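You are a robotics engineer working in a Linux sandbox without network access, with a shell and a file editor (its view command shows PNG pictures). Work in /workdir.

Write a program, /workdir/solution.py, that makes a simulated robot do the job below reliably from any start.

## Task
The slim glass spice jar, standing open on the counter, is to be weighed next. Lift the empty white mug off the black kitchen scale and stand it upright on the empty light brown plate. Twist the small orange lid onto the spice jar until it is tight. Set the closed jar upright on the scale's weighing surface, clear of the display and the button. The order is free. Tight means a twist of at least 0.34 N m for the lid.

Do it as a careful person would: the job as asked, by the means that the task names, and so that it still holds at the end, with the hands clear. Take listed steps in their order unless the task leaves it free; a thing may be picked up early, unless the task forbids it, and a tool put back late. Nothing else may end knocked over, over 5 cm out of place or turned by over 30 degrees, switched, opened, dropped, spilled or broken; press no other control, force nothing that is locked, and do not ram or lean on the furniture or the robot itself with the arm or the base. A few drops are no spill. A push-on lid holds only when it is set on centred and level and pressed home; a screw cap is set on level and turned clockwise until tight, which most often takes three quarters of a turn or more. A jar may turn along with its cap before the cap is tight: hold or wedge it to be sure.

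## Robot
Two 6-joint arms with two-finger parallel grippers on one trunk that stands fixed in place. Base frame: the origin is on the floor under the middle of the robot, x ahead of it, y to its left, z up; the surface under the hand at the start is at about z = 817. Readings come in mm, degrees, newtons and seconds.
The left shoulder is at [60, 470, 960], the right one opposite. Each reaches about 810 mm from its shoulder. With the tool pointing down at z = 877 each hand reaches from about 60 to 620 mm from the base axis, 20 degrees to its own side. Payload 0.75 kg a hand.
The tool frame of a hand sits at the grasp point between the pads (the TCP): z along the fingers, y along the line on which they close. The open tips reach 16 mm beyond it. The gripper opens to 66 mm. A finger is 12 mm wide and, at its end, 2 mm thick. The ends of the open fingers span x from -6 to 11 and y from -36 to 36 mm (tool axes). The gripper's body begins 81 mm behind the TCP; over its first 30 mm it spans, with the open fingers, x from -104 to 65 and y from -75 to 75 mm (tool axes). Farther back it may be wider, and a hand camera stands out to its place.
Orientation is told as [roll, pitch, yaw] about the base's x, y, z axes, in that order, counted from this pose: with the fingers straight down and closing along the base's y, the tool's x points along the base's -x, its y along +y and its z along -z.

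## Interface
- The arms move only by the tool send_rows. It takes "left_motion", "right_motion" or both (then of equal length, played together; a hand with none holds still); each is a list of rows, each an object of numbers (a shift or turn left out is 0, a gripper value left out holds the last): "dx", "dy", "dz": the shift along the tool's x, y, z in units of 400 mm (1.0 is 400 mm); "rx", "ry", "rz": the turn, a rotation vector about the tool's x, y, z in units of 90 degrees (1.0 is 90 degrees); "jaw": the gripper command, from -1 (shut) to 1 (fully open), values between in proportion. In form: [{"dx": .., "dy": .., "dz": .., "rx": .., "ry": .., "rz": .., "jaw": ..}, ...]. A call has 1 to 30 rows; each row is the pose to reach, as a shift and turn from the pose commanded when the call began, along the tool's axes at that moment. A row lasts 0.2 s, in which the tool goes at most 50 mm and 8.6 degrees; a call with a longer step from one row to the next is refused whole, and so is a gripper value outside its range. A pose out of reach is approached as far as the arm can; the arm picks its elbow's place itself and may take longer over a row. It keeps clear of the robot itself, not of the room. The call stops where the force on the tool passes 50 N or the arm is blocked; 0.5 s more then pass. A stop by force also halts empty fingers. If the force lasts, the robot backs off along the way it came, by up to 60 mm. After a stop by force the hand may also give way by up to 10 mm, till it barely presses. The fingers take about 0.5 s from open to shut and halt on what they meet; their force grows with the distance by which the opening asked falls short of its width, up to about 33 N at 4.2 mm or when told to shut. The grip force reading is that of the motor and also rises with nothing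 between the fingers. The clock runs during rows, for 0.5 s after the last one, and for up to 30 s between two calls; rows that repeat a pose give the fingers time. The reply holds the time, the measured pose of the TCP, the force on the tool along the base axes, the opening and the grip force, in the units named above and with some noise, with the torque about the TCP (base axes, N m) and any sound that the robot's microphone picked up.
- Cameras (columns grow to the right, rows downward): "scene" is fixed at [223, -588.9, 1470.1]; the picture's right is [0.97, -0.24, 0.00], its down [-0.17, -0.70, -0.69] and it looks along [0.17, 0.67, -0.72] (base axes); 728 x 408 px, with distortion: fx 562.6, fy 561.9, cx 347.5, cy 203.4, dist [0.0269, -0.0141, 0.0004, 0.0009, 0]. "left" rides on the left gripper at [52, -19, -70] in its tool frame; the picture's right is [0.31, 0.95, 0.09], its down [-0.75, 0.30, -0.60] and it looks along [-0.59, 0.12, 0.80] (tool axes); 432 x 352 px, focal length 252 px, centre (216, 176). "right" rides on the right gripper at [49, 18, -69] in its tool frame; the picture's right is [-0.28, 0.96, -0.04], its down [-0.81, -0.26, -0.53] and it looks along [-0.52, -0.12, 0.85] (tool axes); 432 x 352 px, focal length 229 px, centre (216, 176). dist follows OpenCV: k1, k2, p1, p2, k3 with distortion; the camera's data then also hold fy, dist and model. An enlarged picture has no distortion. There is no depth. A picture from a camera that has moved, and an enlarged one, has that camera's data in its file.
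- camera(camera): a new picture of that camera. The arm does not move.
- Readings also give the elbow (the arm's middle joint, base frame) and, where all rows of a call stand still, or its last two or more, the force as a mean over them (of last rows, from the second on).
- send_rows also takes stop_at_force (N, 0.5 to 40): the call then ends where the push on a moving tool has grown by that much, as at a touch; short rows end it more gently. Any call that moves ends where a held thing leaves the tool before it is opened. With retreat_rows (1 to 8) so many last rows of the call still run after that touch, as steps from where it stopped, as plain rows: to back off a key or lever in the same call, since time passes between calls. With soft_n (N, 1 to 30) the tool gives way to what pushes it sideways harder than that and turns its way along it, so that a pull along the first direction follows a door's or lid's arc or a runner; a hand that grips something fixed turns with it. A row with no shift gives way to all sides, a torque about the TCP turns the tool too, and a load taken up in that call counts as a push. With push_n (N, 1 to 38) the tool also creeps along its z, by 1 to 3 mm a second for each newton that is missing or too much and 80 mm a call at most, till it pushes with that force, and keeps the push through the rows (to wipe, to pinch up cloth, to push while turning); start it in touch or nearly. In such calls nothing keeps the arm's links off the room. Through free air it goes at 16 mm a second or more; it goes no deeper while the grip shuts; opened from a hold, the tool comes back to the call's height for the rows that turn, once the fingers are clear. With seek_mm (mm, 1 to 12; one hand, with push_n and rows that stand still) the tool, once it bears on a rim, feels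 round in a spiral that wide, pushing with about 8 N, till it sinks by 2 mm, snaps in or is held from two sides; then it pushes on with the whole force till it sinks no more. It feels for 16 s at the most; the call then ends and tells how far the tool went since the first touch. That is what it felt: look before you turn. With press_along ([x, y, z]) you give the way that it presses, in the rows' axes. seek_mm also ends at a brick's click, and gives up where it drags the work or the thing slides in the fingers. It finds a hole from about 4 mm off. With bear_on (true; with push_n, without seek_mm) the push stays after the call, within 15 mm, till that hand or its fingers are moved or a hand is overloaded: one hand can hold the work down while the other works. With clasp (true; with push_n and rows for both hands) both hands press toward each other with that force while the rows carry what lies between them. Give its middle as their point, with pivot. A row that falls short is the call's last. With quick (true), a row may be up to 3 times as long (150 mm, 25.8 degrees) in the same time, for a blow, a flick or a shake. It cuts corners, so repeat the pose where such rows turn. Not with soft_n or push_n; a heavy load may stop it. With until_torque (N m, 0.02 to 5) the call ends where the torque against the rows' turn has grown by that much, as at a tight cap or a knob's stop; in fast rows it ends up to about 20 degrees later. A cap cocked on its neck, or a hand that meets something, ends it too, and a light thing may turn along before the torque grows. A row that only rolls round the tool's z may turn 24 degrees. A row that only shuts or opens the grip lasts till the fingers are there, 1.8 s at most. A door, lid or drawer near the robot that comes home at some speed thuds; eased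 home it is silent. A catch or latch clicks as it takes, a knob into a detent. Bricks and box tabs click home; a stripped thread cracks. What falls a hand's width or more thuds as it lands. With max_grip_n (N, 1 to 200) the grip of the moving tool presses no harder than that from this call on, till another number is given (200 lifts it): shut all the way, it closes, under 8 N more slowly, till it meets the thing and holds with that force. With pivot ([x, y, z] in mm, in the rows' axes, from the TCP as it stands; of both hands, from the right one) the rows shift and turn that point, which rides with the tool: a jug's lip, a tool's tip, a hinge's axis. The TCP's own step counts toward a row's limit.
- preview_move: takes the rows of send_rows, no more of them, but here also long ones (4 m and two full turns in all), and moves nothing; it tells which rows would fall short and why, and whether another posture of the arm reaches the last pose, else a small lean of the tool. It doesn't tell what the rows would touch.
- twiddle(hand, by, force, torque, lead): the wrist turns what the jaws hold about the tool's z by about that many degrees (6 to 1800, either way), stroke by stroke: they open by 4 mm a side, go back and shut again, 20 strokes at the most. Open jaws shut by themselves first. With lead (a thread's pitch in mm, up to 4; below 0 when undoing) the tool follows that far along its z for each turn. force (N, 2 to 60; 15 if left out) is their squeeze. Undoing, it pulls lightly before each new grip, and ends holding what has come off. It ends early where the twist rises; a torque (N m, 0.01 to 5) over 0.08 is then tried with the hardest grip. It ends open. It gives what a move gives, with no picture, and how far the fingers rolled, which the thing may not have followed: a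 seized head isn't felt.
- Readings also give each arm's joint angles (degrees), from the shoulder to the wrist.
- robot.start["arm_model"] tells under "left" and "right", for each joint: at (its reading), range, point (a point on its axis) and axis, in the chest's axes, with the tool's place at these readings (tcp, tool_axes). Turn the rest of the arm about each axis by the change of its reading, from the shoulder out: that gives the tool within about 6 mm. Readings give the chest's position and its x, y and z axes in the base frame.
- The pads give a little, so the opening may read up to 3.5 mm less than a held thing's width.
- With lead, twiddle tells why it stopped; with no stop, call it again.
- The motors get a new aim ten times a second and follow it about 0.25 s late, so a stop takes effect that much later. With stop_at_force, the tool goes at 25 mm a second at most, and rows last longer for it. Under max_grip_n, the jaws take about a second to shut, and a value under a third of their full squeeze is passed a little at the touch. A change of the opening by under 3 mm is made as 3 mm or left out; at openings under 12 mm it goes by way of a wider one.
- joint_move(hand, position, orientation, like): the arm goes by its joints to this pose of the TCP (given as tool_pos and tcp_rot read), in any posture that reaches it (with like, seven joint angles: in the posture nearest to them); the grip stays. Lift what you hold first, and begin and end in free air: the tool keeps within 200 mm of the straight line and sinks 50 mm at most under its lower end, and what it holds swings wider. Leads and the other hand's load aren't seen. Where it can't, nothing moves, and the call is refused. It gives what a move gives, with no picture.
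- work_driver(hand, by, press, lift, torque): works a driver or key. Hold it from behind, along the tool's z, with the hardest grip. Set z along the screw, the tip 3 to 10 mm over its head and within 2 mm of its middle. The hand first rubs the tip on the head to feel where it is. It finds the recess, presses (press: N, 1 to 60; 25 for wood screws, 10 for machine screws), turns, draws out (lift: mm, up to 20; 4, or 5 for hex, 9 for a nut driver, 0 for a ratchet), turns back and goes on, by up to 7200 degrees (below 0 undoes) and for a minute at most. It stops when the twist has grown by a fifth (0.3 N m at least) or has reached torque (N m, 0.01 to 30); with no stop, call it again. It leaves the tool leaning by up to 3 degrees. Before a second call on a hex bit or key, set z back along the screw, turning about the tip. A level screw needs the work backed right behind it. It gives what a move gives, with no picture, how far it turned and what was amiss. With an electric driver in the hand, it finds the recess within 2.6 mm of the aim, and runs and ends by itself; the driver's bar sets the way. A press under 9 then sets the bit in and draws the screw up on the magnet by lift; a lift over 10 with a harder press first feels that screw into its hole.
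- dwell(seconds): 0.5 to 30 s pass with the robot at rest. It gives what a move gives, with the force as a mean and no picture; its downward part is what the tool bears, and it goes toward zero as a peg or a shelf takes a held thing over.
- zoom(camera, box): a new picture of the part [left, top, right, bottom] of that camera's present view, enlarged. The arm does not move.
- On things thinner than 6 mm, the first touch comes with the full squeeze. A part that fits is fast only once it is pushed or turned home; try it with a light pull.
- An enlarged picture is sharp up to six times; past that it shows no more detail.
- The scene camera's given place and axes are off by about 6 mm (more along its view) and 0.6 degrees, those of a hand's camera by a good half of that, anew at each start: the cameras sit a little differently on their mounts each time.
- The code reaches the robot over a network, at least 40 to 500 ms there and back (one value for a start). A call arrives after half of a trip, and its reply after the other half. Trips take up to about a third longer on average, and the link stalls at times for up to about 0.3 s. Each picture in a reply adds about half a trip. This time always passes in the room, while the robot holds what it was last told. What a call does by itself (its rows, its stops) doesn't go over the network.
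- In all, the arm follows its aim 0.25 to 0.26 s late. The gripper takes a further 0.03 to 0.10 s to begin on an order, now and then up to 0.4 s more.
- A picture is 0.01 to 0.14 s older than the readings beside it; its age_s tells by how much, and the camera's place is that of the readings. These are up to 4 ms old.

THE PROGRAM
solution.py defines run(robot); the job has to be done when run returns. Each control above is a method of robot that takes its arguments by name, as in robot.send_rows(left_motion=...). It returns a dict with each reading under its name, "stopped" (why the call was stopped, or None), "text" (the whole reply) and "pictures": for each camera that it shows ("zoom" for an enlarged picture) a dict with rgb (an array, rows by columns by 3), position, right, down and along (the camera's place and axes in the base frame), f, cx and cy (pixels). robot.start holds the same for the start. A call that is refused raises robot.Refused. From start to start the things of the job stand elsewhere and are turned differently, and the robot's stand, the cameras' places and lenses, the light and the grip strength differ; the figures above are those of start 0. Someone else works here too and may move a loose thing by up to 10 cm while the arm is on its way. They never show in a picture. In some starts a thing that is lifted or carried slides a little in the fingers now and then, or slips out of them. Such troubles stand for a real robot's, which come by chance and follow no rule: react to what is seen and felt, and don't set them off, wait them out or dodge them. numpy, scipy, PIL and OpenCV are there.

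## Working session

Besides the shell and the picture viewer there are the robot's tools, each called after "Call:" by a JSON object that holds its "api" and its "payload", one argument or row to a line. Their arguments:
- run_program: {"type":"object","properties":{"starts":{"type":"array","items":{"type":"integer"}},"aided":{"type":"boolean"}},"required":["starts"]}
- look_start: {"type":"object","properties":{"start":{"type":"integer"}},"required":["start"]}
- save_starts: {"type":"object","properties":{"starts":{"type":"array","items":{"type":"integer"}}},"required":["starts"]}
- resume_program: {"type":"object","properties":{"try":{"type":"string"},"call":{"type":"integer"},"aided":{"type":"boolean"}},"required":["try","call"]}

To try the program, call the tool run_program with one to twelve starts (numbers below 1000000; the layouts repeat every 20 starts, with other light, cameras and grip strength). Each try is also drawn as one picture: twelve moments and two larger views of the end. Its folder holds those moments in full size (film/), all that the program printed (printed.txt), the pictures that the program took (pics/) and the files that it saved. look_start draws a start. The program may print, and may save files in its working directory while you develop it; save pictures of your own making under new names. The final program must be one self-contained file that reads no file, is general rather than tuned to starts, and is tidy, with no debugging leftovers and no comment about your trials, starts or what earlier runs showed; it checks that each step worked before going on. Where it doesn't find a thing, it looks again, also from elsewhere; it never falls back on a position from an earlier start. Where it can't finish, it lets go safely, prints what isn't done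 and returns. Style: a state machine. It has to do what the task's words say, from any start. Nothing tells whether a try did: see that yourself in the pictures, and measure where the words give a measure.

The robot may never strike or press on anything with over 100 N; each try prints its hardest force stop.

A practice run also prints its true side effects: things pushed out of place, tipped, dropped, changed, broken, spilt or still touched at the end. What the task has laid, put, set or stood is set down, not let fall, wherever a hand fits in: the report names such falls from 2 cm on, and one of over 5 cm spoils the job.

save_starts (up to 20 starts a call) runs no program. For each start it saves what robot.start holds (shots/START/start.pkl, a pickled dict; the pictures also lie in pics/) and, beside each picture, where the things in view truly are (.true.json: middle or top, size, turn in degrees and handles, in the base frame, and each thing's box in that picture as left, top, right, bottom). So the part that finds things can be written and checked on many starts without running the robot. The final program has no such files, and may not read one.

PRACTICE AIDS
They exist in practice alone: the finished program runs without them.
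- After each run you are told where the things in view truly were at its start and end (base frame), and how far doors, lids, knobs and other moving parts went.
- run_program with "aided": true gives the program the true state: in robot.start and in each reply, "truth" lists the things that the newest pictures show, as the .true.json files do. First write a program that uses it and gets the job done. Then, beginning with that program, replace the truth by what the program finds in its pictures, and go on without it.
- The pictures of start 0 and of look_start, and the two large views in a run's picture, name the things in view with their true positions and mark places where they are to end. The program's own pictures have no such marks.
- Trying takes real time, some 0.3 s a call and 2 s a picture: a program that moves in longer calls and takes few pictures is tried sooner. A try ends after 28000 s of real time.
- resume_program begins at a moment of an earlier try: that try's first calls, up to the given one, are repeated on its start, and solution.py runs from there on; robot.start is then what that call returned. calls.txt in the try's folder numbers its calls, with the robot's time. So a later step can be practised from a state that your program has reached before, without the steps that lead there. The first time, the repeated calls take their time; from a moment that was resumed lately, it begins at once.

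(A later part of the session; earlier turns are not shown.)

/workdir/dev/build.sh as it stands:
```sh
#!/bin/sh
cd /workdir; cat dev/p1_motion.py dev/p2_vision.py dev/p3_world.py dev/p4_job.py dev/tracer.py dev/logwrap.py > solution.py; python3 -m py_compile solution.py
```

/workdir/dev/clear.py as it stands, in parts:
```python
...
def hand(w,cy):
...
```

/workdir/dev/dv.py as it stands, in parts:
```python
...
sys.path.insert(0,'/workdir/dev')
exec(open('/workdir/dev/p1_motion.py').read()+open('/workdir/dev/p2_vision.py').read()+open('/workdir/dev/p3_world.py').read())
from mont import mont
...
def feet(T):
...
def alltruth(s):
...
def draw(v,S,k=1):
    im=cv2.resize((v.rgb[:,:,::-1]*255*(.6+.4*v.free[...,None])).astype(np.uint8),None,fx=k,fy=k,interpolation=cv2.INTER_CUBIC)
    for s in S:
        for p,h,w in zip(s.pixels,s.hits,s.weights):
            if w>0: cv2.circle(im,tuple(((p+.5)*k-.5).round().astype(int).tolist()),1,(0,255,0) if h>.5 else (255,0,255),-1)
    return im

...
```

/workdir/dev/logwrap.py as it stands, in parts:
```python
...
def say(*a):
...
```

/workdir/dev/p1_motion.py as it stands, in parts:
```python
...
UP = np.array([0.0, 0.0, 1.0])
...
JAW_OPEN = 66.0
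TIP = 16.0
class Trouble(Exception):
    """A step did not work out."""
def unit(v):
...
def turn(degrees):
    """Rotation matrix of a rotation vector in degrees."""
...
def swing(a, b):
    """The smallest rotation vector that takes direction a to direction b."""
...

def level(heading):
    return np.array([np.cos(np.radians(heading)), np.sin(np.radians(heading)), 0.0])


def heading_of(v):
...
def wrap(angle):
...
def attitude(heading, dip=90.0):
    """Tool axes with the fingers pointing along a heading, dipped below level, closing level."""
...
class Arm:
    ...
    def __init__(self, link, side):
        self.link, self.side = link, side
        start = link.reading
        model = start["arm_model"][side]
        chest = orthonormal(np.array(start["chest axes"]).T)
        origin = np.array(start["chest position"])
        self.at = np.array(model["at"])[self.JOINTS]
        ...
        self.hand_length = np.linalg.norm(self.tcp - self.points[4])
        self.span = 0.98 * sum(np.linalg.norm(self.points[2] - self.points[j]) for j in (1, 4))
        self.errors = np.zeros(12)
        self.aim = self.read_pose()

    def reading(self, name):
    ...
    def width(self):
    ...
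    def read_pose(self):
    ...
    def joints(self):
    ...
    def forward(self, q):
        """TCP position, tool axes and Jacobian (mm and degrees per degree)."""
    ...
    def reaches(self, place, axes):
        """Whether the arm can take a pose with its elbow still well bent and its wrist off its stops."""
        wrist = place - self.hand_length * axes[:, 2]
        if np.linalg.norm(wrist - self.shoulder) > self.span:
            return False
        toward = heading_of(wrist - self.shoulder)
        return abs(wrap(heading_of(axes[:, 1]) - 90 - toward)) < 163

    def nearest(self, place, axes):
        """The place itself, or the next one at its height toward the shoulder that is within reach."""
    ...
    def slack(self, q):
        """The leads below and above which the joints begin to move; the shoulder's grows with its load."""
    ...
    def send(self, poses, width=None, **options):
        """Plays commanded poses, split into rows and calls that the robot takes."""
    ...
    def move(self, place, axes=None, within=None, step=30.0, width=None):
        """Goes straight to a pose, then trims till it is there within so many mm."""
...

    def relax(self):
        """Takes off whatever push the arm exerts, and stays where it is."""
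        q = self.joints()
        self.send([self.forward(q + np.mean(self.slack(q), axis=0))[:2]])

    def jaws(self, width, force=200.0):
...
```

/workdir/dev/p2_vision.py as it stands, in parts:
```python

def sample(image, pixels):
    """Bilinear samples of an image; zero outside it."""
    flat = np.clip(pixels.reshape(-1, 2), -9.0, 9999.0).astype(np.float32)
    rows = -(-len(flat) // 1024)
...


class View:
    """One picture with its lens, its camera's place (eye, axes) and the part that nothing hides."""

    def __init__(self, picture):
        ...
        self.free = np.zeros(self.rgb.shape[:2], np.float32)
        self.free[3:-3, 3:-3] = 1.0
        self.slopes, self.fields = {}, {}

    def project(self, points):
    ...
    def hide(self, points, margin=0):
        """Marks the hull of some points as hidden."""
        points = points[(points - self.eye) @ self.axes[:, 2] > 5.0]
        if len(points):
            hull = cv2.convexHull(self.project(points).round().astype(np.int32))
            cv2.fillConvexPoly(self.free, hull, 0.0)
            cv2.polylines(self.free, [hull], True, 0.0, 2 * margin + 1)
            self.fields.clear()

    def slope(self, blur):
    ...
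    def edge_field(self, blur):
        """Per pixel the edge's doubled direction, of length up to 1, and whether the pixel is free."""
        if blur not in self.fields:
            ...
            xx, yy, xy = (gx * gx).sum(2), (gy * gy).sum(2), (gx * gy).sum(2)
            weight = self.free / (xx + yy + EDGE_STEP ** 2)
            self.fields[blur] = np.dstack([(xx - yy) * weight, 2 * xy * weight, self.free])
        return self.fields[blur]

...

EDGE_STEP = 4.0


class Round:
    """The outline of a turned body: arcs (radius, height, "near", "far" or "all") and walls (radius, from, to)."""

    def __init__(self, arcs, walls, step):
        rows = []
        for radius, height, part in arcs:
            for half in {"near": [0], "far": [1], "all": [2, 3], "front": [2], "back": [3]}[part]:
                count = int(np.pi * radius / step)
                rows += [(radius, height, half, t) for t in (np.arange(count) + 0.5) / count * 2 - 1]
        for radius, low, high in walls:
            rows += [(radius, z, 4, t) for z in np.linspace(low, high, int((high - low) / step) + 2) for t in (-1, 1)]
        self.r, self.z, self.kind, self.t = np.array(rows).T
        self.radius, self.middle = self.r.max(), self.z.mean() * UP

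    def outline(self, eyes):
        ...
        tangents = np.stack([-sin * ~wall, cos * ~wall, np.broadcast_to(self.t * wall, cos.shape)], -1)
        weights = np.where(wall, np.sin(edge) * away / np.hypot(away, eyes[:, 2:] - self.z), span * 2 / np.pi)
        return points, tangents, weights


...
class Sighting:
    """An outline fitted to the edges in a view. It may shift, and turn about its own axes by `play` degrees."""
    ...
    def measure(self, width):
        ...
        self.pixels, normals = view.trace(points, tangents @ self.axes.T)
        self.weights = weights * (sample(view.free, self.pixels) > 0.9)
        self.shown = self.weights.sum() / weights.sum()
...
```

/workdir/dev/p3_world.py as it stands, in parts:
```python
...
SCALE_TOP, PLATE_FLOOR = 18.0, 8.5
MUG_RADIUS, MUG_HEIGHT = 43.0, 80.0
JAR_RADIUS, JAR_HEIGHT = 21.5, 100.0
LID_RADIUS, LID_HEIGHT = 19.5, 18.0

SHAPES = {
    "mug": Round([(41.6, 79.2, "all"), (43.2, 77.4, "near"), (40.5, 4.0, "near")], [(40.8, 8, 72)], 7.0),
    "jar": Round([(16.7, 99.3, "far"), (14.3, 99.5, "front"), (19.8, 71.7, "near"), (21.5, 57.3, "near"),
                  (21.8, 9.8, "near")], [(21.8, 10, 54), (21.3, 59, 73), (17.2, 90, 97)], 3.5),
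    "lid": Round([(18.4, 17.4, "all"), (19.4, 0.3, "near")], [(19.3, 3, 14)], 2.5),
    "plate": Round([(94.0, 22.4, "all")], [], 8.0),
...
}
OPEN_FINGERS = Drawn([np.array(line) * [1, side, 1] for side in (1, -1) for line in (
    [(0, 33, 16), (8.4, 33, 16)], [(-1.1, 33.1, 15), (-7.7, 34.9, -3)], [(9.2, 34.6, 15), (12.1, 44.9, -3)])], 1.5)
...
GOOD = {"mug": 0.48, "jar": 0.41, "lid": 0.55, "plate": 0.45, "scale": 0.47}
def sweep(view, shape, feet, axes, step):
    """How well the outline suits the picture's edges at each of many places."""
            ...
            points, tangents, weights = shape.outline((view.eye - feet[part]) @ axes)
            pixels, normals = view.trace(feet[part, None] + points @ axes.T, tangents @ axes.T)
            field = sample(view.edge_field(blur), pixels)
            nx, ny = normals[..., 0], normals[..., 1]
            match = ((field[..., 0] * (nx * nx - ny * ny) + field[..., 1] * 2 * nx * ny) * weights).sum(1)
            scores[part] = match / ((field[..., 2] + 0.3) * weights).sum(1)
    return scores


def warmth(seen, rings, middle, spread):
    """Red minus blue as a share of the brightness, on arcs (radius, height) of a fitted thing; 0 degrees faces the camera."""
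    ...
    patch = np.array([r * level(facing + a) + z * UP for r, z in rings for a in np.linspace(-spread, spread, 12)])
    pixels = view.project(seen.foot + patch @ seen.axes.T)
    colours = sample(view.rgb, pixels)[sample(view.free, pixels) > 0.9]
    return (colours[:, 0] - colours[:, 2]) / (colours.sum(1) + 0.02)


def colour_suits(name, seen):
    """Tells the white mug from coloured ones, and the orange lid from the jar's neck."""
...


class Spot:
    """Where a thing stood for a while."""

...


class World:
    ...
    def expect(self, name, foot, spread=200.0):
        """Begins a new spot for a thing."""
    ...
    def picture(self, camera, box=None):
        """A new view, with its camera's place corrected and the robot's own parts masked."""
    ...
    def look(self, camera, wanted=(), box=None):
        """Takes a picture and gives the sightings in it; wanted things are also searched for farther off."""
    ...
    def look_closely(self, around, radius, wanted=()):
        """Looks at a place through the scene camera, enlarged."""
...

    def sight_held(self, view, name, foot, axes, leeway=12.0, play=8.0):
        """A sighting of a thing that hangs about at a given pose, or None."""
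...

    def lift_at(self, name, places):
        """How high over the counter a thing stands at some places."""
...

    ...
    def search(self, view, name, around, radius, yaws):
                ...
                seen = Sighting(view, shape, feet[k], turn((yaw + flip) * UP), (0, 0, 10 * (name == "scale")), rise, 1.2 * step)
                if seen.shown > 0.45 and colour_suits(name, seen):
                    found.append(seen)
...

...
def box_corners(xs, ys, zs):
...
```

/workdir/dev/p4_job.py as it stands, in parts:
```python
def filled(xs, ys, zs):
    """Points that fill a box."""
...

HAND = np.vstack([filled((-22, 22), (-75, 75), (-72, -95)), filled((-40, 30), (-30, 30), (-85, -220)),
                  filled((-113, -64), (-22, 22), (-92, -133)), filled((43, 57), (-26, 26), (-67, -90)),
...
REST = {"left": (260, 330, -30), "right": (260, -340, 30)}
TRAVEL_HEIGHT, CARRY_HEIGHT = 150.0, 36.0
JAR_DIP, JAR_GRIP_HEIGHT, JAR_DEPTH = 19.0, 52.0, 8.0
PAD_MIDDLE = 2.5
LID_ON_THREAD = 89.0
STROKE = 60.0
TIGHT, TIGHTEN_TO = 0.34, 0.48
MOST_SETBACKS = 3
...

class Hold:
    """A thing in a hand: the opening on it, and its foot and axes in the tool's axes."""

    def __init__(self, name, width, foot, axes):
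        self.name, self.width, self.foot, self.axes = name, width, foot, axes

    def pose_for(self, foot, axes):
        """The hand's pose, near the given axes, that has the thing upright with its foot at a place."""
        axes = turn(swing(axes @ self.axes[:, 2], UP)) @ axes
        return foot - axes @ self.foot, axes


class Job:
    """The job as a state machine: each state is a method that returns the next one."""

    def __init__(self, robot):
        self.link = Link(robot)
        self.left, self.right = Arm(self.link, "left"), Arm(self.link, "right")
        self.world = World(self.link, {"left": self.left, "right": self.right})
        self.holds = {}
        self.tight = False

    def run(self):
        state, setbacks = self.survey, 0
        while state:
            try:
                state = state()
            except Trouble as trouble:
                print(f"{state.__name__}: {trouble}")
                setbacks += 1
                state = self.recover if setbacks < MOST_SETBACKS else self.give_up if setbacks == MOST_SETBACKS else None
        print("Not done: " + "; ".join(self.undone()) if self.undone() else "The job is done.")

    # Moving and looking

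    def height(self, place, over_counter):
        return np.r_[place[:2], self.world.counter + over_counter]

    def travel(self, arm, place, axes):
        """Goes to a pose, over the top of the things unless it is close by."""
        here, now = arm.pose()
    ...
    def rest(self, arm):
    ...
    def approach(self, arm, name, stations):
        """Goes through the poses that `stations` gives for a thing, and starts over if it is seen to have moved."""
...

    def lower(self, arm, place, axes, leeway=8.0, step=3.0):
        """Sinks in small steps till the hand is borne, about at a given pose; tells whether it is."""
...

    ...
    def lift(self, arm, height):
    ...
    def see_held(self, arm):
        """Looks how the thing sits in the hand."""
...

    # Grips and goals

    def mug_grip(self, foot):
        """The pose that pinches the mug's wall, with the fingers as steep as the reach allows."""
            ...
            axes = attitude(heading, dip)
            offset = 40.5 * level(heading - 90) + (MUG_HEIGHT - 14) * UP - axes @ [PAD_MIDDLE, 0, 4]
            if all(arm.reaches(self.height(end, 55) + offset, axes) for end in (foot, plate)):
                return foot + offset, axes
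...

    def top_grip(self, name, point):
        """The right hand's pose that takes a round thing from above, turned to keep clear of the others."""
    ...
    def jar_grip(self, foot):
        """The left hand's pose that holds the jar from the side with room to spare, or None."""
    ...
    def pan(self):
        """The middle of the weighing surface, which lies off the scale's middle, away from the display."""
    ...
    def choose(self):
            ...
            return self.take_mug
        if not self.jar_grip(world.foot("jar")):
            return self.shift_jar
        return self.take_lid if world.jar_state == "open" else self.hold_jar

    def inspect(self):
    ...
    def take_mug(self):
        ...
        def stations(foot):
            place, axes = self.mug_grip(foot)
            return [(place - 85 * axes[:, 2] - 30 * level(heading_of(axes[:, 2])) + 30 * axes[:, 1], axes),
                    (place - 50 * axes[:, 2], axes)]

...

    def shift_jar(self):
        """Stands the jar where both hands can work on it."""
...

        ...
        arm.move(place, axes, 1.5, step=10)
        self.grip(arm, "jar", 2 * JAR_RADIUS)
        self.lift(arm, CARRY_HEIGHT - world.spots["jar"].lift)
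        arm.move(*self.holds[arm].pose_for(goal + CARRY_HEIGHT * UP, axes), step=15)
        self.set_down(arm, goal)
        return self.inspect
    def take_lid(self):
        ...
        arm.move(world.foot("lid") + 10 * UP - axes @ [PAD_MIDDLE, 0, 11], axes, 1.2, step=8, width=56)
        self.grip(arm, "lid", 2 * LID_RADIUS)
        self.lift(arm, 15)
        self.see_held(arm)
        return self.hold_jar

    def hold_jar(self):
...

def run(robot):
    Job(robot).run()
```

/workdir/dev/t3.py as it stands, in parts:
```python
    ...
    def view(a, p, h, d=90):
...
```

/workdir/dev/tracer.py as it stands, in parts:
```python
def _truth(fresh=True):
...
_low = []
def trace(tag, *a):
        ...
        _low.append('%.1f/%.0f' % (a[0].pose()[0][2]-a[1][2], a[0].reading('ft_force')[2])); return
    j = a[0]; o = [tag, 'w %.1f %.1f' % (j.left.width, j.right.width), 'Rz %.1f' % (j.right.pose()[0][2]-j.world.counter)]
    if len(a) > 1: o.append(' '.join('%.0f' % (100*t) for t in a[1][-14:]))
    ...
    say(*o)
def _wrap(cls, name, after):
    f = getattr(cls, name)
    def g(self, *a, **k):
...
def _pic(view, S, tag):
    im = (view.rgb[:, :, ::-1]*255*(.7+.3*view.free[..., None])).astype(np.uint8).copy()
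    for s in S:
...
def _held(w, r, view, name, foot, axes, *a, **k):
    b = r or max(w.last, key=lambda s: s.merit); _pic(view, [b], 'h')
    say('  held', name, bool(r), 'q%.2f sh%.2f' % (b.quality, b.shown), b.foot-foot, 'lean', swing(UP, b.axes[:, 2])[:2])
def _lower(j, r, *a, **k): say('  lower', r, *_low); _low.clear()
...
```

```bash
cd /workdir && mkdir -p old && cp -r dev old/dev_a && python3 - <<'E'
import re
def sub(f,a,b):
    s=open(f).read(); assert s.count(a)==1,(f,a,s.count(a)); open(f,'w').write(s.replace(a,b))
f='dev/p1_motion.py'
sub(f,'''        self.span = 0.98 * sum(np.linalg.norm(self.points[2] - self.points[j]) for j in (1, 4))
''','''        self.upper_arm, self.forearm = (np.linalg.norm(self.points[2] - self.points[j]) for j in (1, 4))
        self.span = 0.98 * (self.upper_arm + self.forearm)
        self.stoop = angle_between(UP, self.points[2] - self.shoulder) + self.limits[1, 1] - self.at[1]
''')
sub(f,'''def level(heading):''','''def angle_between(a, b):
    return np.linalg.norm(swing(a, b))


def level(heading):''')
sub(f,'''        """Whether the arm can take a pose with its elbow still well bent and its wrist off its stops."""
        wrist = place - self.hand_length * axes[:, 2]
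        if np.linalg.norm(wrist - self.shoulder) > self.span:
            return False
        toward = heading_of(wrist - self.shoulder)
        return abs(wrap(heading_of(axes[:, 1]) - 90 - toward)) < 163
''','''        """Whether the arm can take a pose with its elbow and wrist well bent and its joints off their stops."""
        wrist = place - self.hand_length * axes[:, 2] - self.shoulder
        distance, toward = np.linalg.norm(wrist), heading_of(wrist)
        if distance > self.span:
            return False
        bend = np.arccos((self.upper_arm ** 2 + distance ** 2 - self.forearm ** 2) / (2 * self.upper_arm * distance))
        stoop = angle_between(UP, wrist) - np.degrees(bend)
        elbow = self.upper_arm * attitude(toward, stoop - 90)[:, 2]
        return (stoop < self.stoop - 5 and 18 < angle_between(wrist - elbow, axes[:, 2]) < 120
                and abs(wrap(heading_of(axes[:, 1]) - 90 - toward)) < 163)
''')
f='dev/p2_vision.py'
sub(f,'''    """One picture with its lens, its camera's place (eye, axes) and the part that nothing hides."""''','''    """One picture with its lens, its camera's place (eye, axes) and, per pixel, how far the sight is free."""''')
sub(f,"self.free[3:-3, 3:-3] = 1.0","self.free[3:-3, 3:-3] = 2500.0")
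sub(f,'''        """Marks the hull of some points as hidden."""
        points = points[(points - self.eye) @ self.axes[:, 2] > 5.0]
        if len(points):
            hull = cv2.convexHull(self.project(points).round().astype(np.int32))
            cv2.fillConvexPoly(self.free, hull, 0.0)
            cv2.polylines(self.free, [hull], True, 0.0, 2 * margin + 1)
            self.fields.clear()
''','''        """Marks what lies behind the hull of some points as hidden."""
        points = points[(points - self.eye) @ self.axes[:, 2] > 5.0]
        if len(points):
            hull = cv2.convexHull(self.project(points).round().astype(np.int32))
            cover, distance = self.free.copy(), float(np.linalg.norm(points - self.eye, axis=1).min())
            cv2.fillConvexPoly(cover, hull, distance)
            cv2.polylines(cover, [hull], True, distance, 2 * margin + 1)
            self.free = np.minimum(self.free, cover)

    def shows(self, points, pixels):
        return sample(self.free, pixels) > np.linalg.norm(points - self.eye, axis=-1)
''')
sub(f,'''        """Per pixel the edge's doubled direction, of length up to 1, and whether the pixel is free."""''','''        """Per pixel the edge's doubled direction, of length up to 1."""''')
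sub(f,'''            weight = self.free / (xx + yy + EDGE_STEP ** 2)
            self.fields[blur] = np.dstack([(xx - yy) * weight, 2 * xy * weight, self.free])''','''            self.fields[blur] = np.dstack([xx - yy, 2 * xy]) / (xx + yy + EDGE_STEP ** 2)[..., None]''')
sub(f,'''

EDGE_STEP = 4.0
''','')
sub(f,'''

def sample(image''','''

EDGE_STEP = 4.0


def sample(image''')
sub(f,'''    """The outline of a turned body: arcs (radius, height, "near", "far" or "all") and walls (radius, from, to)."""

    def __init__(self, arcs, walls, step):
        rows = []
        for radius, height, part in arcs:
            for half in {"near": [0], "far": [1], "all": [2, 3], "front": [2], "back": [3]}[part]:
                count = int(np.pi * radius / step)
                rows += [(radius, height, half, t) for t in (np.arange(count) + 0.5) / count * 2 - 1]
        for radius, low, high in walls:
            rows += [(radius, z, 4, t) for z in np.linspace(low, high, int((high - low) / step) + 2) for t in (-1, 1)]
        self.r, self.z, self.kind, self.t = np.array(rows).T
''','''    """The outline of a turned body: arcs (radius, height, part) and walls (radius, from, to).

    With `bead`, each arc is the spine of a bead of that radius, and both its edges count.
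    """

    PARTS = {"near": [0], "far": [1], "all": [2, 3], "front": [2]}

    def __init__(self, arcs, walls, step, bead=0.0):
        rows = []
        for radius, height, part in arcs:
            count = int(np.pi * radius / step)
            rows += [(radius, height, half, t, bulge) for half in self.PARTS[part] for bulge in {bead, -bead}
                     for t in (np.arange(count) + 0.5) / count * 2 - 1]
        for radius, low, high in walls:
            rows += [(radius, z, 4, t, 0) for z in np.linspace(low, high, int((high - low) / step) + 2) for t in (-1, 1)]
        self.r, self.z, self.kind, self.t, self.bulge = np.array(rows).T
''')
sub(f,'''        weights = np.where(wall,''','''        if self.bulge.any():
            points = points + self.bulge[:, None] * unit(np.cross(tangents, points - eyes[:, None]))
        weights = 1e-6 + np.where(wall,''')
sub(f,"self.weights = weights * (sample(view.free, self.pixels) > 0.9)","self.weights = weights * view.shows(points, self.pixels)")
f='dev/p3_world.py'
sub(f,'''            pixels, normals = view.trace(feet[part, None] + points @ axes.T, tangents @ axes.T)
            field = sample(view.edge_field(blur), pixels)
            nx, ny = normals[..., 0], normals[..., 1]
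            match = ((field[..., 0] * (nx * nx - ny * ny) + field[..., 1] * 2 * nx * ny) * weights).sum(1)
            scores[part] = match / ((field[..., 2] + 0.3) * weights).sum(1)
''','''            points = feet[part, None] + points @ axes.T
            pixels, normals = view.trace(points, tangents @ axes.T)
            field, shown = sample(view.edge_field(blur), pixels), view.shows(points, pixels)
            nx, ny = normals[..., 0], normals[..., 1]
            match = field[..., 0] * (nx * nx - ny * ny) + field[..., 1] * 2 * nx * ny
            scores[part] = (match * shown * weights).sum(1) / ((shown + 0.3) * weights).sum(1)
''')
sub(f,'''    pixels = view.project(seen.foot + patch @ seen.axes.T)
    colours = sample(view.rgb, pixels)[sample(view.free, pixels) > 0.9]
''','''    points = seen.foot + patch @ seen.axes.T
    pixels = view.project(points)
    colours = sample(view.rgb, pixels)[view.shows(points, pixels)]
''')
E
sed -i 's/(.7+.3\*view.free\[..., None\])/(.7+.3*(view.free[..., None]>2000))/' dev/tracer.py; sed -i 's/(.6+.4\*v.free\[...,None\])/(.6+.4*(v.free[...,None]>2000))/' dev/dv.py; cat dev/an8.py; cat dev/an11.py | head -40
```

```text
from dv import *
import time
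from multiprocessing import Pool
cv2.setNumThreads(1)
def one(s):
    t0=time.time(); R=Replay(log(s)); arms={k:Arm(R,k) for k in('left','right')}; W=World(R,arms); T=alltruth(s); rows=[]; ims=[]
    for i,cam,box in R.shots():
        note(T,R.next); F=feet(T); v=W.picture(cam,box); S=[]
        for n in SHAPES:
            W.last=[]; old=W.spots.get(n); seen=W.sight(v,n,0 if box else 120*(n=='mug' and i==19) if old else 450)
            ex=Sighting(v,SHAPES[n],F[n][0],turn(F[n][1]*UP),reach=.1)
            if seen: S.append(seen)
            def off(c): return np.linalg.norm(np.cross(unit(c.middle-v.eye),F[n][0]+c.shape.middle-v.eye))
            rows.append(dict(s=s,i=i,cam=cam+('Z' if box else ''),n=n,exp=ex.shown,seen=seen and (seen.merit,off(seen),seen.foot-F[n][0]),new=old is not None and W.spots.get(n) is not old,
                 c=[(c.merit,off(c),c.tint) for c in W.last], e=seen and (seen.gaps/v.zoom_at(seen.middle),seen.hits,seen.weights,seen.clear,v.zoom_at(seen.middle))))
        cv2.imwrite(f'../tmp/d/{s}_{i:02d}.png',draw(v,S))
    msg=f'{s} {time.time()-t0:.0f}s z {W.counter-F["lid"][0][2]:.1f} '+' '.join(str((W.foot(n)-F[n][0])[:2]) if n in W.spots else '-' for n in SHAPES)+str(np.array([100*W.size(n)-100 for n in SHAPES]))
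    res=[(st[0],nt[0],W.mismatch(st[0],W.camera_pose(st),nt)[0],nt[3],nt[4]) for st,N in W.records for nt in N]
    return rows,msg,res
if __name__=='__main__':
    O=Pool(2).map(one,STARTS); pickle.dump(O,open('../tmp/an8.pkl','wb'))
    for o in O: print(o[1])
    rows=sum([o[0] for o in O],[])
    for n in SHAPES:
        r=[x for x in rows if x['n']==n]; g=[x for x in r if x['seen'] and x['seen'][1]<22]
        print(n,'found',len(g),'merit pct',(100*np.percentile([x['seen'][0] for x in g],[5,25,50,90])).round(),'false',[(x['s'],x['i'],int(100*x['seen'][0])) for x in r if x['seen'] and x['seen'][1]>=22],'new',[(x['s'],x['i']) for x in r if x['new']],
          'missed',' '.join('%d_%02d:%.0f'%(x['s'],x['i'],100*max([c[0] for c in x['c']]+[0])) for x in r if not x['seen'] and x['exp']>.7), 'topfalse',(100*np.sort([c[0] for x in r for c in x['c'] if c[1]>45])[-4:]).round())
        t=np.array([c[2] for x in g for c in x['c'] if c[1]<10]); t=np.c_[t,t[:,0]-t[:,2],t[:,0]-t[:,1],t[:,1]-t[:,2]]; print('   tint',(100*t.min(0)).round(),(100*t.max(0)).round())
    res=sum([o[2] for o in O],[])
    for n in list(SHAPES)+['fingers']:
        for sc in(1,0):
            r=[x for x in res if x[1]==n and (x[0]=='scene')==sc]
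            if r: print(n,sc,len(r),'chi2',np.percentile([x[2]@x[4]@x[2] for x in r],[50,90,100]),'ang*10',10*np.percentile([np.degrees(np.linalg.norm(np.cross(x[2],x[3]))/(x[3]@x[3])) for x in r],[50,90,100]),'depth%',np.percentile([100*x[2]@x[3]/(x[3]@x[3]) for x in r],[5,50,95]))
from dv import *
M={'mug':([[41.4,79.5,'front'],[42,76,'near'],[41.6,79.2,'back'],[40.5,3.5,'near']],[[40.8,6,72]],7.),
'jar':([[16.7,99.4,'far'],[14.2,99.4,'front'],[21.8,57.5,'near'],[21.8,10,'near'],[19.8,72,'near'],[16.5,86,'near']],[[21.8,10,54],[21.2,59,73],[17.2,90,97]],3.)}
V=list(calviews())
for n,(arcs,walls,step) in M.items():
    for it in range(5):
        sh=Round(arcs,walls,step); grp=np.concatenate([[k]*len(Round([a],[],step).r) for k,a in enumerate(arcs)]+[[k+len(arcs)]*len(Round([],[w],step).r) for k,w in enumerate(walls)]); D=[]
        for v,F in V:
            if v.zoom_at(F[n][0])<.7: continue
            u=v.project(F[n][0]+sh.middle)
            if not(0<u[0]<v.free.shape[1] and 0<u[1]<v.free.shape[0]): continue
            S=Sighting(v,sh,F[n][0],np.eye(3),rise=.1,reach=2); v.slopes.pop(1.2,0)
            if S.shown<.7 or S.quality<.35: continue
            P,Tn,w=(a[0] for a in sh.outline((v.eye-S.foot)[None])); U,N=v.trace(S.foot+P,Tn)
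            J=[((v.project(S.foot+P+d)-U)*N).sum(1) for d in(unit(P*[1,1,0]),UP)]
            D.append(np.c_[grp,S.gaps/S.grain,J[0]/S.grain,J[1]/S.grain,S.weights*S.clear,S.weights,S.hits])
        D=np.vstack(D); o=[]
        for k,e in enumerate(arcs+walls):
            d=D[D[:,0]==k]; x=np.zeros(2)
            for _ in range(8): w=d[:,4]/(1+(d[:,1]-d[:,2:4]@x)**2)**2; x=np.linalg.solve(d[:,2:4].T@(d[:,2:4]*w[:,None])+np.eye(2)*w.sum()*.01,d[:,2:4].T@(w*d[:,1]))
            e[0]+=x[0]
            if k<len(arcs): e[1]+=x[1]
            o.append('(%.1f,%.1f,%s):%.0f'%(e[0],e[1],e[2],100*d[:,5]@d[:,6]/d[:,5].sum()))
    print(n,*o)
```

```bash
cd /workdir && cat > dev/ed.py <<'E'
def sub(f,a,b):
    s=open(f).read(); assert s.count(a)==1,(f,a,s.count(a)); open(f,'w').write(s.replace(a,b))
def between(f,a,b,new):
    s=open(f).read(); assert s.count(a)==1,(f,a,s.count(a)); i=s.index(a); j=s.index(b,i+1); open(f,'w').write(s[:i]+new+s[j:])
P1,P2,P3,P4=('/workdir/dev/'+n for n in('p1_motion.py','p2_vision.py','p3_world.py','p4_job.py'))
E
cd dev && python3 - <<'E'
from ed import *
between(P3,'    def sight_held(','    def lift_at(','''    def sight_held(self, view, name, foot, axes):
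        """A sighting of the thing in the camera's hand, which may have slid down or swung from the given pose."""
        shape = HELD_MUG if name == "mug" else self.shape(name, view)
        pinch = view.carrier[0]
        slides = box_corners((-3, 0, 3), (-3, 0, 3), range(-42, 13, 3))
        starts = [(1.0, foot, axes)]
        for spin in map(turn, box_corners(range(-14, 15, 7), range(-14, 15, 7), [0])):
            feet = pinch + (foot + slides - pinch) @ spin.T
            scores = sweep(view, shape, feet, spin @ axes, 3.0)
            starts.append((scores.max(), feet[scores.argmax()], spin @ axes))
        starts.sort(key=lambda start: -start[0])
        found = [Sighting(view, shape, *start[1:], (8, 8, 0), 30.0) for start in starts[:5]]
        self.last = found
        seen = max((s for s in found if s.shown > 0.2 and self.colour_suits(name, s)), key=lambda s: s.merit, default=None)
        return seen if seen and seen.quality > GOOD[name] - 0.05 else None

    def colour_suits(self, name, seen):
        """Tells the white mug from coloured ones, and the orange lid from the jar's neck."""
        if name == "mug":
            outside = warmth(seen, ((41, 25), (41, 45), (41, 62)), 0, 60)
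            inside = warmth(seen, ((39, 60), (39, 70)), 180, 70)
            return not len(outside) or not len(inside) or abs(np.median(outside) - np.median(inside)) < 0.13
        if name == "lid" or (name == "jar" and self.jar_state == "closed"):
            base = 0.0 if name == "lid" else LID_SEAT
            tones = warmth(seen, ((7, base + 18), (14, base + 18), (19, base + 12), (19, base + 6)), 0, 80)
            return len(tones) > 0 and np.percentile(tones, 80) > 0.25
        return True

''')
between(P3,'def colour_suits(name, seen):','class Spot:','')
sub(P3,'seen.shown > 0.45 and colour_suits(name, seen)','seen.shown > 0.45 and self.colour_suits(name, seen)')
sub(P3,'LID_RADIUS, LID_HEIGHT = 19.5, 18.0','LID_RADIUS, LID_HEIGHT, LID_SEAT = 19.5, 18.0, 85.5')
sub(P3,'OPEN_FINGERS = ','HELD_MUG = Round([(40.6, 77.6, "all")], [(40.8, 8, 72)], 4.0, bead=2.4)\nOPEN_FINGERS = ')

between(P4,'class Hold:','class Job:','''class Hold:
    """A thing in a hand: where it was taken, the opening on it, and how it sits in the tool's axes."""

    def __init__(self, arm, name, foot):
        self.arm, self.name, self.origin, self.width = arm, name, foot, arm.width
        self.first_axes = arm.pose()[1]
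        self.locate(foot, np.eye(3))

    def locate(self, foot, axes):
        place, tool = self.arm.pose()
        self.offset, self.spin = (foot - place) @ tool, tool.T @ axes

    def pose(self):
        place, tool = self.arm.pose()
        return place + tool @ self.offset, tool @ self.spin

    def lowest(self):
        foot, axes = self.pose()
        return foot[2] - SHAPES[self.name].radius * np.linalg.norm(axes[:2, 2])

    @property
    def firm(self):
        return self.arm.width > max(self.width - 12.0, 1.2)

    def check(self):
        if not self.firm:
            raise Trouble(f"the {self.name} has left the fingers")

    def hand_for(self, foot, axes):
        """The hand's pose, near the given axes, that has the thing's foot at a place, as upright as the reach allows."""
        lean = swing(axes @ self.spin[:, 2], UP)
        for share in (1.0, 0.7, 0.35, 0.0):
            tool = turn(share * lean) @ axes
            place = foot - tool @ self.offset
            if self.arm.reaches(place, tool) and (place + PALM @ tool.T)[:, 2].min() > foot[2] + 10:
                break
        return place, tool


''')
between(P4,'HAND = np.vstack(','BULK = ','''PALM = np.vstack([filled((-22, 22), (-75, 75), (-72, -95)), filled((-40, 30), (-30, 30), (-85, -220)),
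                  filled((-113, -64), (-22, 22), (-92, -133)), filled((43, 57), (-26, 26), (-67, -90)),
                  filled((57, 65), (-26, 26), (-78, -82))])
HAND = np.vstack([PALM] + [
    filled((-1 - 0.37 * d, 9 + 0.27 * d), (side * 29, side * (30 + min(0.57 * d, 26))), (TIP - d, TIP - d))
    for d in range(0, 80, 10) for side in (1, -1)])
''')
sub(P4,'TRAVEL_HEIGHT, CARRY_HEIGHT = 150.0, 36.0','TRAVEL_HEIGHT, OVER_PLATE, OVER_SCALE, HOP = 150.0, 38.0, 31.0, 28.0')
sub(P4,'STROKE = 60.0','STROKE, LEAST_TURN, MOST_TURN = 60.0, 220.0, 900.0')
sub(P4,'TIGHT, TIGHTEN_TO = 0.34, 0.48','TIGHT, TIGHTEN_TO = 0.34, 0.5')
sub(P4,'        self.tight = False\n','        self.tight, self.turned = False, 0.0\n')
between(P4,'    def lower(self','    # Grips and goals','''    def lower(self, arm, place, axes):
        """Sinks toward a pose in small steps till the hand is borne, and gives how far above the pose that is."""
        stalls = 0
        for _ in range(50):
            here = arm.pose()[0]
            above = here[2] - place[2]
            if stalls == 2:
                return above
            if above < -10:
                break
            step = 3.0 if stalls else np.clip(above - 14, 3.0, 9.0)
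            arm.move(np.r_[(here if stalls else place)[:2], here[2] - step], axes)
            stalls = stalls + 1 if here[2] - arm.pose()[0][2] < 0.3 * step else 0
            trace('lower', arm, place)
            self.holds[arm].check()
        raise Trouble(f"nothing bears the {self.holds[arm].name}")

    # Holding

    def grip(self, arm, name, foot, width):
        """Shuts the fingers on a part of a thing of a given width."""
        arm.jaws(0)
        if not max(width - 4.5, 1.5) < arm.width < width + 4.0:
            raise Trouble(f"the fingers missed the {name}")
        self.holds[arm] = Hold(arm, name, foot)

    def watch(self, arm, steady=0.0):
        """Looks how the thing sits in the hand; a change under `steady` mm and degrees is let pass."""
        hold = self.holds[arm]
        hold.check()
        foot, axes = hold.pose()
        seen = self.world.sight_held(self.world.picture(arm.side), hold.name, foot, axes)
        if seen and max(np.linalg.norm(seen.foot - foot), angle_between(seen.axes[:, 2], axes[:, 2])) > steady:
            hold.locate(seen.foot, seen.axes)
        trace('watch', self, hold)

    def carry(self, arm, goal, height):
        """Lifts the held thing to a height and takes it over a goal in short hops, raising it again if it slides."""
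        hold = self.holds[arm]
        start, axes = hold.pose()[0], arm.pose()[1]
        twists = [t for t in (0, -10, 10, -20, 20, -30, 30) if arm.reaches(*hold.hand_for(goal, turn(t * UP) @ axes))]
        if not twists:
            raise Trouble(f"the place for the {hold.name} is out of reach")
        self.world.away.add(hold.name)
        for share in np.linspace(0, 1, int(np.linalg.norm((goal - start)[:2]) / HOP) + 2):
            foot = self.height(start + share * (goal - start), height)
            for attempt in range(5):
                place, tool = hold.hand_for(foot + max(attempt - 1, 0) * 7 * UP, turn(share * twists[0] * UP) @ axes)
                arm.move(arm.nearest(place, tool), tool, 4.0, step=10)
                self.watch(arm, 4.0)
                if hold.lowest() > foot[2] - 7:
                    break
            else:
                raise Trouble(f"the {hold.name} does not stay up")

    def set_down(self, arm, foot):
        """Stands the held thing on a place below it, and lets go."""
        hold = self.holds[arm]
        if self.lower(arm, *hold.hand_for(foot, arm.pose()[1])) > 8:
            self.watch(arm)
            if hold.lowest() > foot[2] + 10:
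                raise Trouble(f"something is under the {hold.name}")
        self.let_go(arm)

    def let_go(self, arm):
        """Opens the fingers and draws them back along their length."""
        hold = self.holds.pop(arm, None)
        place, axes = arm.pose()
        if hold and (hold.name != "lid" or self.world.jar_state == "open"):
            self.world.expect(hold.name, hold.pose()[0])
        arm.relax()
        arm.jaws(min(arm.width + 22, JAW_OPEN))
        if place[2] < self.world.counter + TRAVEL_HEIGHT:
            arm.move(arm.nearest(place - 60 * axes[:, 2] + 3 * UP, axes), axes, step=12)
        arm.jaws(JAW_OPEN)

''')
sub(P4,"offset = 40.5 * level(heading - 90) + (MUG_HEIGHT - 14) * UP - axes @ [PAD_MIDDLE, 0, 4]","offset = 39.5 * level(heading - 90) + MUG_HEIGHT * UP + 19 * axes[2, 2] * UP - axes @ [PAD_MIDDLE, 0, -3]")
sub(P4,"if all(arm.reaches(self.height(end, 55) + offset, axes) for end in (foot, plate)):","if all(arm.reaches(self.height(end, z) + offset, axes) for end in (foot, plate) for z in (10, 55)):")
sub(P4,'''        if not self.jar_grip(world.foot("jar")):
            return self.shift_jar
        return self.take_lid if world.jar_state == "open" else self.hold_jar
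''','''        return self.hold_jar if self.jar_grip(world.foot("jar")) else self.shift_jar
''')
between(P4,'            return [(place - 85 * axes[:, 2] - 30','    def shift_jar','''            return [(place - 95 * axes[:, 2] - 30 * level(heading_of(axes[:, 2])) + 30 * axes[:, 1], axes),
                    (place - 60 * axes[:, 2], axes)]

        self.approach(arm, "mug", stations)
        foot = self.world.foot("mug")
        place, axes = self.mug_grip(foot)
        arm.move(place - 55 * axes[:, 2], axes, 3.0, width=30)
        arm.move(place, axes, 2.5, step=12)
        self.grip(arm, "mug", foot, 6.0)
        return self.place_mug

    def place_mug(self):
        arm, world = self.left, self.world
        for _ in range(2):
            plate = world.foot("plate")
            self.carry(arm, plate + PLATE_FLOOR * UP, OVER_PLATE)
            world.look_closely(plate, 200, ["plate"])
            if np.linalg.norm(world.foot("plate") - plate) < 8:
                break
        else:
            raise Trouble("the plate does not stay in one place")
        self.set_down(arm, world.foot("plate") + PLATE_FLOOR * UP)
        self.travel(arm, world.foot("plate") + 200 * UP - 40 * level(-30), attitude(-30))
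        world.look(arm.side, ["mug", "plate"])
        return self.inspect

''')
sub(P4,'''        self.grip(arm, "jar", 2 * JAR_RADIUS)
        self.lift(arm, CARRY_HEIGHT - world.spots["jar"].lift)
        arm.move(*self.holds[arm].pose_for(goal + CARRY_HEIGHT * UP, axes), step=15)
''','''        self.grip(arm, "jar", foot, 2 * JAR_RADIUS)
        self.carry(arm, goal, world.spots["jar"].lift + 13)
''')
sub(P4,'''        self.grip(arm, "lid", 2 * LID_RADIUS)
        self.lift(arm, 15)
        self.see_held(arm)
        return self.hold_jar
''','''        self.grip(arm, "lid", world.foot("lid"), 2 * LID_RADIUS)
        world.away.add("lid")
        return self.seat_lid
''')
between(P4,'''        self.grip(arm, "jar", 2 * JAR_RADIUS)
        world.expect''','def run(robot)','''        self.grip(arm, "jar", world.foot("jar"), 2 * JAR_RADIUS)
        if self.tight:
            return self.place_jar
        arm.relax(2.0)
        world.expect("jar", world.foot("jar"), 2.0)
        world.look(arm.side)
        self.holds[arm].locate(world.foot("jar"), np.eye(3))
        return self.take_lid if world.jar_state == "open" else self.tighten

    def stroke_heading(self):
        """The right hand's heading at the start of a stroke, at which it keeps clear of the left hand."""
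        facing = heading_of(self.left.pose()[1][:, 2]) + 180 + STROKE / 2
        return min(facing, heading_of(self.world.foot("jar") - self.right.shoulder) + 155)

    def seat_lid(self):
        arm, world, hold = self.right, self.world, self.holds[self.right]
        for _ in range(3):
            place, axes = hold.hand_for(world.foot("jar") + 125 * UP, attitude(self.stroke_heading()))
            self.travel(arm, place - 24 * axes[:, 0], axes)
            self.watch(arm)
            world.look(arm.side)
            place, axes = hold.hand_for(world.foot("jar") + LID_ON_THREAD * UP, axes)
            arm.move(place + 17 * UP, axes, 0.8)
            trace('hover', self)
            if self.lower(arm, place, axes) < 5 or (self.feel_for_neck() and self.lower(arm, place, axes) < 5):
                trace('seated', self)
                world.jar_state, self.turned = "closed", 0.0
                self.holds[self.left].locate(hold.pose()[0] - LID_ON_THREAD * UP, np.eye(3))
                arm.relax(3.0)
                return self.tighten
            arm.relax()
            arm.move(place + 30 * UP, axes, 3.0)
        raise Trouble("the lid does not go down on the neck")

    def feel_for_neck(self):
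        """Rubs the lid lightly over the jar's rim in a widening spiral; tells whether it sinks."""
        arm = self.right
        arm.relax(9.0)
        (place, axes), rim = arm.aim, arm.pose()[0][2]
        for k in range(32):
            arm.send([(place + (2.0 + 0.17 * k) * level(50 * k), axes)])
            trace('rub', self)
            if arm.pose()[0][2] < rim - 1.6:
                arm.relax()
                return True
        return False

    def twist(self, degrees):
        """Turns the lid clockwise about its own axis, and gives the torque against that."""
        arm, hold = self.right, self.holds[self.right]
        place, axes = arm.aim
        turned = axes @ turn(degrees * UP)
        stopped = arm.send([(place + (axes - turned) @ hold.offset, turned)] * 2)
        if stopped:
            raise Trouble(f"the right arm was stopped: {stopped}")
        hold.check()
        self.holds[self.left].check()
        self.turned += degrees
        return -arm.reading("torque") @ arm.read_pose()[1][:, 2]

    def regrip_lid(self):
        """Takes the lid anew at the start of a stroke."""
        arm, axes = self.right, attitude(self.stroke_heading())
        if self.holds.pop(arm, None):
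            arm.relax()
            arm.jaws(52)
        foot, jar = self.holds[self.left].pose()
        foot = foot + jar[:, 2] * np.interp(self.turned, (0, 270), (LID_ON_THREAD, LID_SEAT))
        place = foot - axes @ [PAD_MIDDLE, 0, 21.0]
        if arm.width > 60:
            self.travel(arm, place + 35 * UP, axes)
        arm.move(place, axes, 1.3, step=10, width=52)
        self.grip(arm, "lid", arm.pose()[0] + foot - place, 2 * LID_RADIUS)
        arm.relax(3.0)

    def tighten(self):
        arm, torques = self.right, [0.1]
        while self.turned < MOST_TURN:
            if self.turned or arm not in self.holds or arm.pose()[1][2, 2] > -0.999:
                self.regrip_lid()
            end = self.turned + STROKE
            while self.turned < end:
                free = min(np.median(torques), 0.12)
                step = 1.5 if torques[-1] - free > 0.15 else 12.0 if self.turned < LEAST_TURN else 4.0
                torques.append(self.twist(step))
                if torques[-1] - free > TIGHTEN_TO or min(torques[-10:]) - free > TIGHT + 0.02:
                    trace('tight', self, torques)
                    self.tight = True
                    self.left.relax()
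                    self.let_go(arm)
                    self.rest(arm)
                    return self.place_jar
            trace('stroke', self, torques[-5:])
        raise Trouble("the lid does not get tight")

    def place_jar(self):
        arm, world = self.left, self.world
        world.look_closely(world.foot("scale"), 220, ["scale"])
        self.carry(arm, self.pan(), OVER_SCALE)
        self.set_down(arm, self.pan())
        trace('end', self)
        return self.inspect

    def recover(self):
        self.free_hands()
        return self.inspect

    def give_up(self):
        self.free_hands()
        self.rest(self.right)
        self.rest(self.left)

    def free_hands(self):
        """Puts what is still carried back where it stood, and lets go of everything."""
        world = self.world
        for arm in (self.right, self.left):
            hold = self.holds.get(arm)
            if hold and hold.firm and hold.name in world.away and (hold.name != "lid" or world.jar_state == "open"):
                here = arm.pose()[0]
                place, axes = hold.hand_for(hold.origin, hold.first_axes)
                top = max(here[2], place[2]) + 25
                arm.move(np.r_[here[:2], top])
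                arm.move(arm.nearest(np.r_[place[:2], top], axes), axes, step=20)
                self.lower(arm, place, axes)
            self.let_go(arm)


''')
sub(P1,'''    def relax(self):
        """Takes off whatever push the arm exerts, and stays where it is."""
        q = self.joints()
        self.send([self.forward(q + np.mean(self.slack(q), axis=0))[:2]])
''','''    def relax(self, down=0.0):
        """Takes off whatever push the arm exerts, but for that of aiming so many mm lower."""
        q = self.joints()
        place, axes, _ = self.forward(q + np.mean(self.slack(q), axis=0))
        self.send([(place - down * UP, axes)])
''')
T='/workdir/dev/tracer.py'
between(T,"    j = a[0]; o = [tag,","def _wrap(",'''    if tag == 'watch':
        h = a[1]; f, m = h.pose(); T = _truth(False); t = T.get(h.name)
        say('  watch', *_low, 'w', h.arm.width, 'low %.0f tilt %.0f' % (h.lowest()-a[0].world.counter, angle_between(UP, m[:, 2])), *(['true %.0f %d' % (t[0][2]-T['scale'][0][2], t[1]), (f-t[0])[:2].round()] if t else [])); _low.clear(); return
    j = a[0]
    if tag == 'rub':
        T = _truth(False); _low.append('r%.1f' % (j.right.pose()[0][2]-j.world.counter) + ('(%d,%d)' % tuple(T['lid'][0]-T['jar'][0])[:2] if T else '')); return
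    o = [tag, 'turned %.0f' % j.turned, 'w %.1f %.1f' % (j.left.width, j.right.width), 'Rz %.1f' % (j.right.pose()[0][2]-j.world.counter)]
    if len(a) > 1: o.append(' '.join('%.0f' % (100*t) for t in a[1][-14:]))
    if LOG.truth:
        T = _truth(False)
        o += ['lid-jar', T['lid'][0]-T['jar'][0], 'tilt', T['lid'][1], T['jar'][1], 'rel %d' % ((T['jar'][2]-T['lid'][2]) % 360), 'jyaw %d' % T['jar'][2], 'jz %d' % (T['jar'][0][2]-T['scale'][0][2])]
    say(*o)
''')
sub(T,"""    say('  held', name, bool(r), 'q%.2f sh%.2f' % (b.quality, b.shown), b.foot-foot, 'lean', swing(UP, b.axes[:, 2])[:2])""","""    _low.append('%s%s q%.0f sh%.0f' % (name, '' if r else ' NONE', 100*b.quality, 100*b.shown))""")
E
cd .. && sh dev/build.sh && cat > dev/plan20.py <<'E'
# grips for all layouts from the truth
from dv import *
exec(open('/workdir/dev/p4_job.py').read())
import types
def job(s):
    J=Job(types.SimpleNamespace(start=start(s))); W=J.world; F=feet(alltruth(s)); W.values[W.height]=F['lid'][0][2]
    for n in('scale','plate','mug','jar','lid'): W.expect(n,F[n][0]).yaw=F[n][1]
    return J,W,F
if __name__=='__main__':
  for s in range(20):
    J,W,F=job(s); p,a=J.mug_grip(W.foot('mug')); g=J.jar_grip(W.foot('jar')); l=J.top_grip('lid',W.foot('lid')+10*UP)
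    tw=g and [t for t in (0,-10,10,-20,20,-30,30) if J.left.reaches(J.pan()+turn(t*UP)@(g[0]-W.foot('jar')),turn(t*UP)@g[1])][:2]
    print(s,'mug dip %.0f'%np.degrees(np.arcsin(-a[2,2])),'handle rel %.0f'%wrap(F['mug'][1]-heading_of(a[:,2])+90),'jar',W.foot('jar')[:2],g and round(heading_of(g[1][:,2])),'pan',J.pan()[:2].round(),tw,'lid',W.foot('lid')[:2],'dip %.0f'%np.degrees(np.arcsin(-l[1][2,2])),'h %.0f'%(heading_of(l[1][:,1])-90))
E
cd dev && python3 plan20.py
```

```text
0 mug dip 75 handle rel -132 jar [ 377. -167.] -35 pan [462.   8.] [0, -10] lid [ 497. -238.] dip 90 h -190
1 mug dip 80 handle rel -114 jar [ 386. -122.] -25 pan [435.  43.] [0, -10] lid [ 463. -171.] dip 90 h -170
2 mug dip 80 handle rel -124 jar [332. -99.] -35 pan [433.  83.] [0, -10] lid [423. -79.] dip 90 h 60
3 mug dip 60 handle rel -140 jar [ 330. -174.] -35 pan [438. -65.] [0, -10] lid [ 433. -245.] dip 90 h -180
4 mug dip 80 handle rel -137 jar [ 308. -101.] -35 pan [425.  24.] [0, -10] lid [ 409. -105.] dip 82 h -240
5 mug dip 80 handle rel -136 jar [ 370. -100.] -20 pan [441.  32.] [0, -10] lid [ 476. -189.] dip 90 h -190
6 mug dip 80 handle rel -133 jar [355. -80.] -35 pan [443.  73.] [0, -10] lid [ 530. -108.] dip 82 h -260
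7 mug dip 70 handle rel -136 jar [ 361. -141.] -35 pan [461. -21.] [0, -10] lid [ 461. -182.] dip 90 h -240
8 mug dip 60 handle rel -151 jar [ 385. -185.] -35 pan [472. -45.] [0, -10] lid [ 550. -227.] dip 90 h -200
9 mug dip 80 handle rel -136 jar [ 392. -138.] -20 pan [443.  12.] [0, -10] lid [ 543. -134.] dip 82 h -250
10 mug dip 80 handle rel -137 jar [342. -67.] -35 pan [450.  70.] [0, -10] lid [ 521. -152.] dip 90 h -200
11 mug dip 65 handle rel -132 jar [ 365. -150.] -35 pan [474. -17.] [0, -10] lid [ 552. -210.] dip 90 h -200
12 mug dip 80 handle rel -123 jar [405. -68.] 5 pan [422.  59.] [0, -10] lid [520. -89.] dip 82 h -260
13 mug dip 80 handle rel -147 jar [ 364. -116.] -35 pan [462.  32.] [0, -10] lid [ 452. -133.] dip 90 h -230
14 mug dip 70 handle rel -129 jar [ 278. -186.] -35 pan [407. -51.] [0, -10] lid [ 444. -256.] dip 90 h -200
15 mug dip 65 handle rel -130 jar [ 349. -147.] -35 pan [478. -20.] [0, -10] lid [ 445. -191.] dip 90 h -170
16 mug dip 70 handle rel -133 jar [ 347. -152.] -35 pan [447. -18.] [0, -10] lid [ 499. -267.] dip 90 h -200
17 mug dip 80 handle rel -132 jar [ 393. -100.] -5 pan [422.  22.] [0, -10] lid [ 501. -141.] dip 90 h -170
18 mug dip 70 handle rel -132 jar [ 428. -151.] None pan [471.   4.] None lid [ 486. -203.] dip 90 h -210
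19 mug dip 75 handle rel -142 jar [ 402. -110.] -25 pan [482.  22.] [0, -10] lid [ 485. -116.] dip 82 h -230
```

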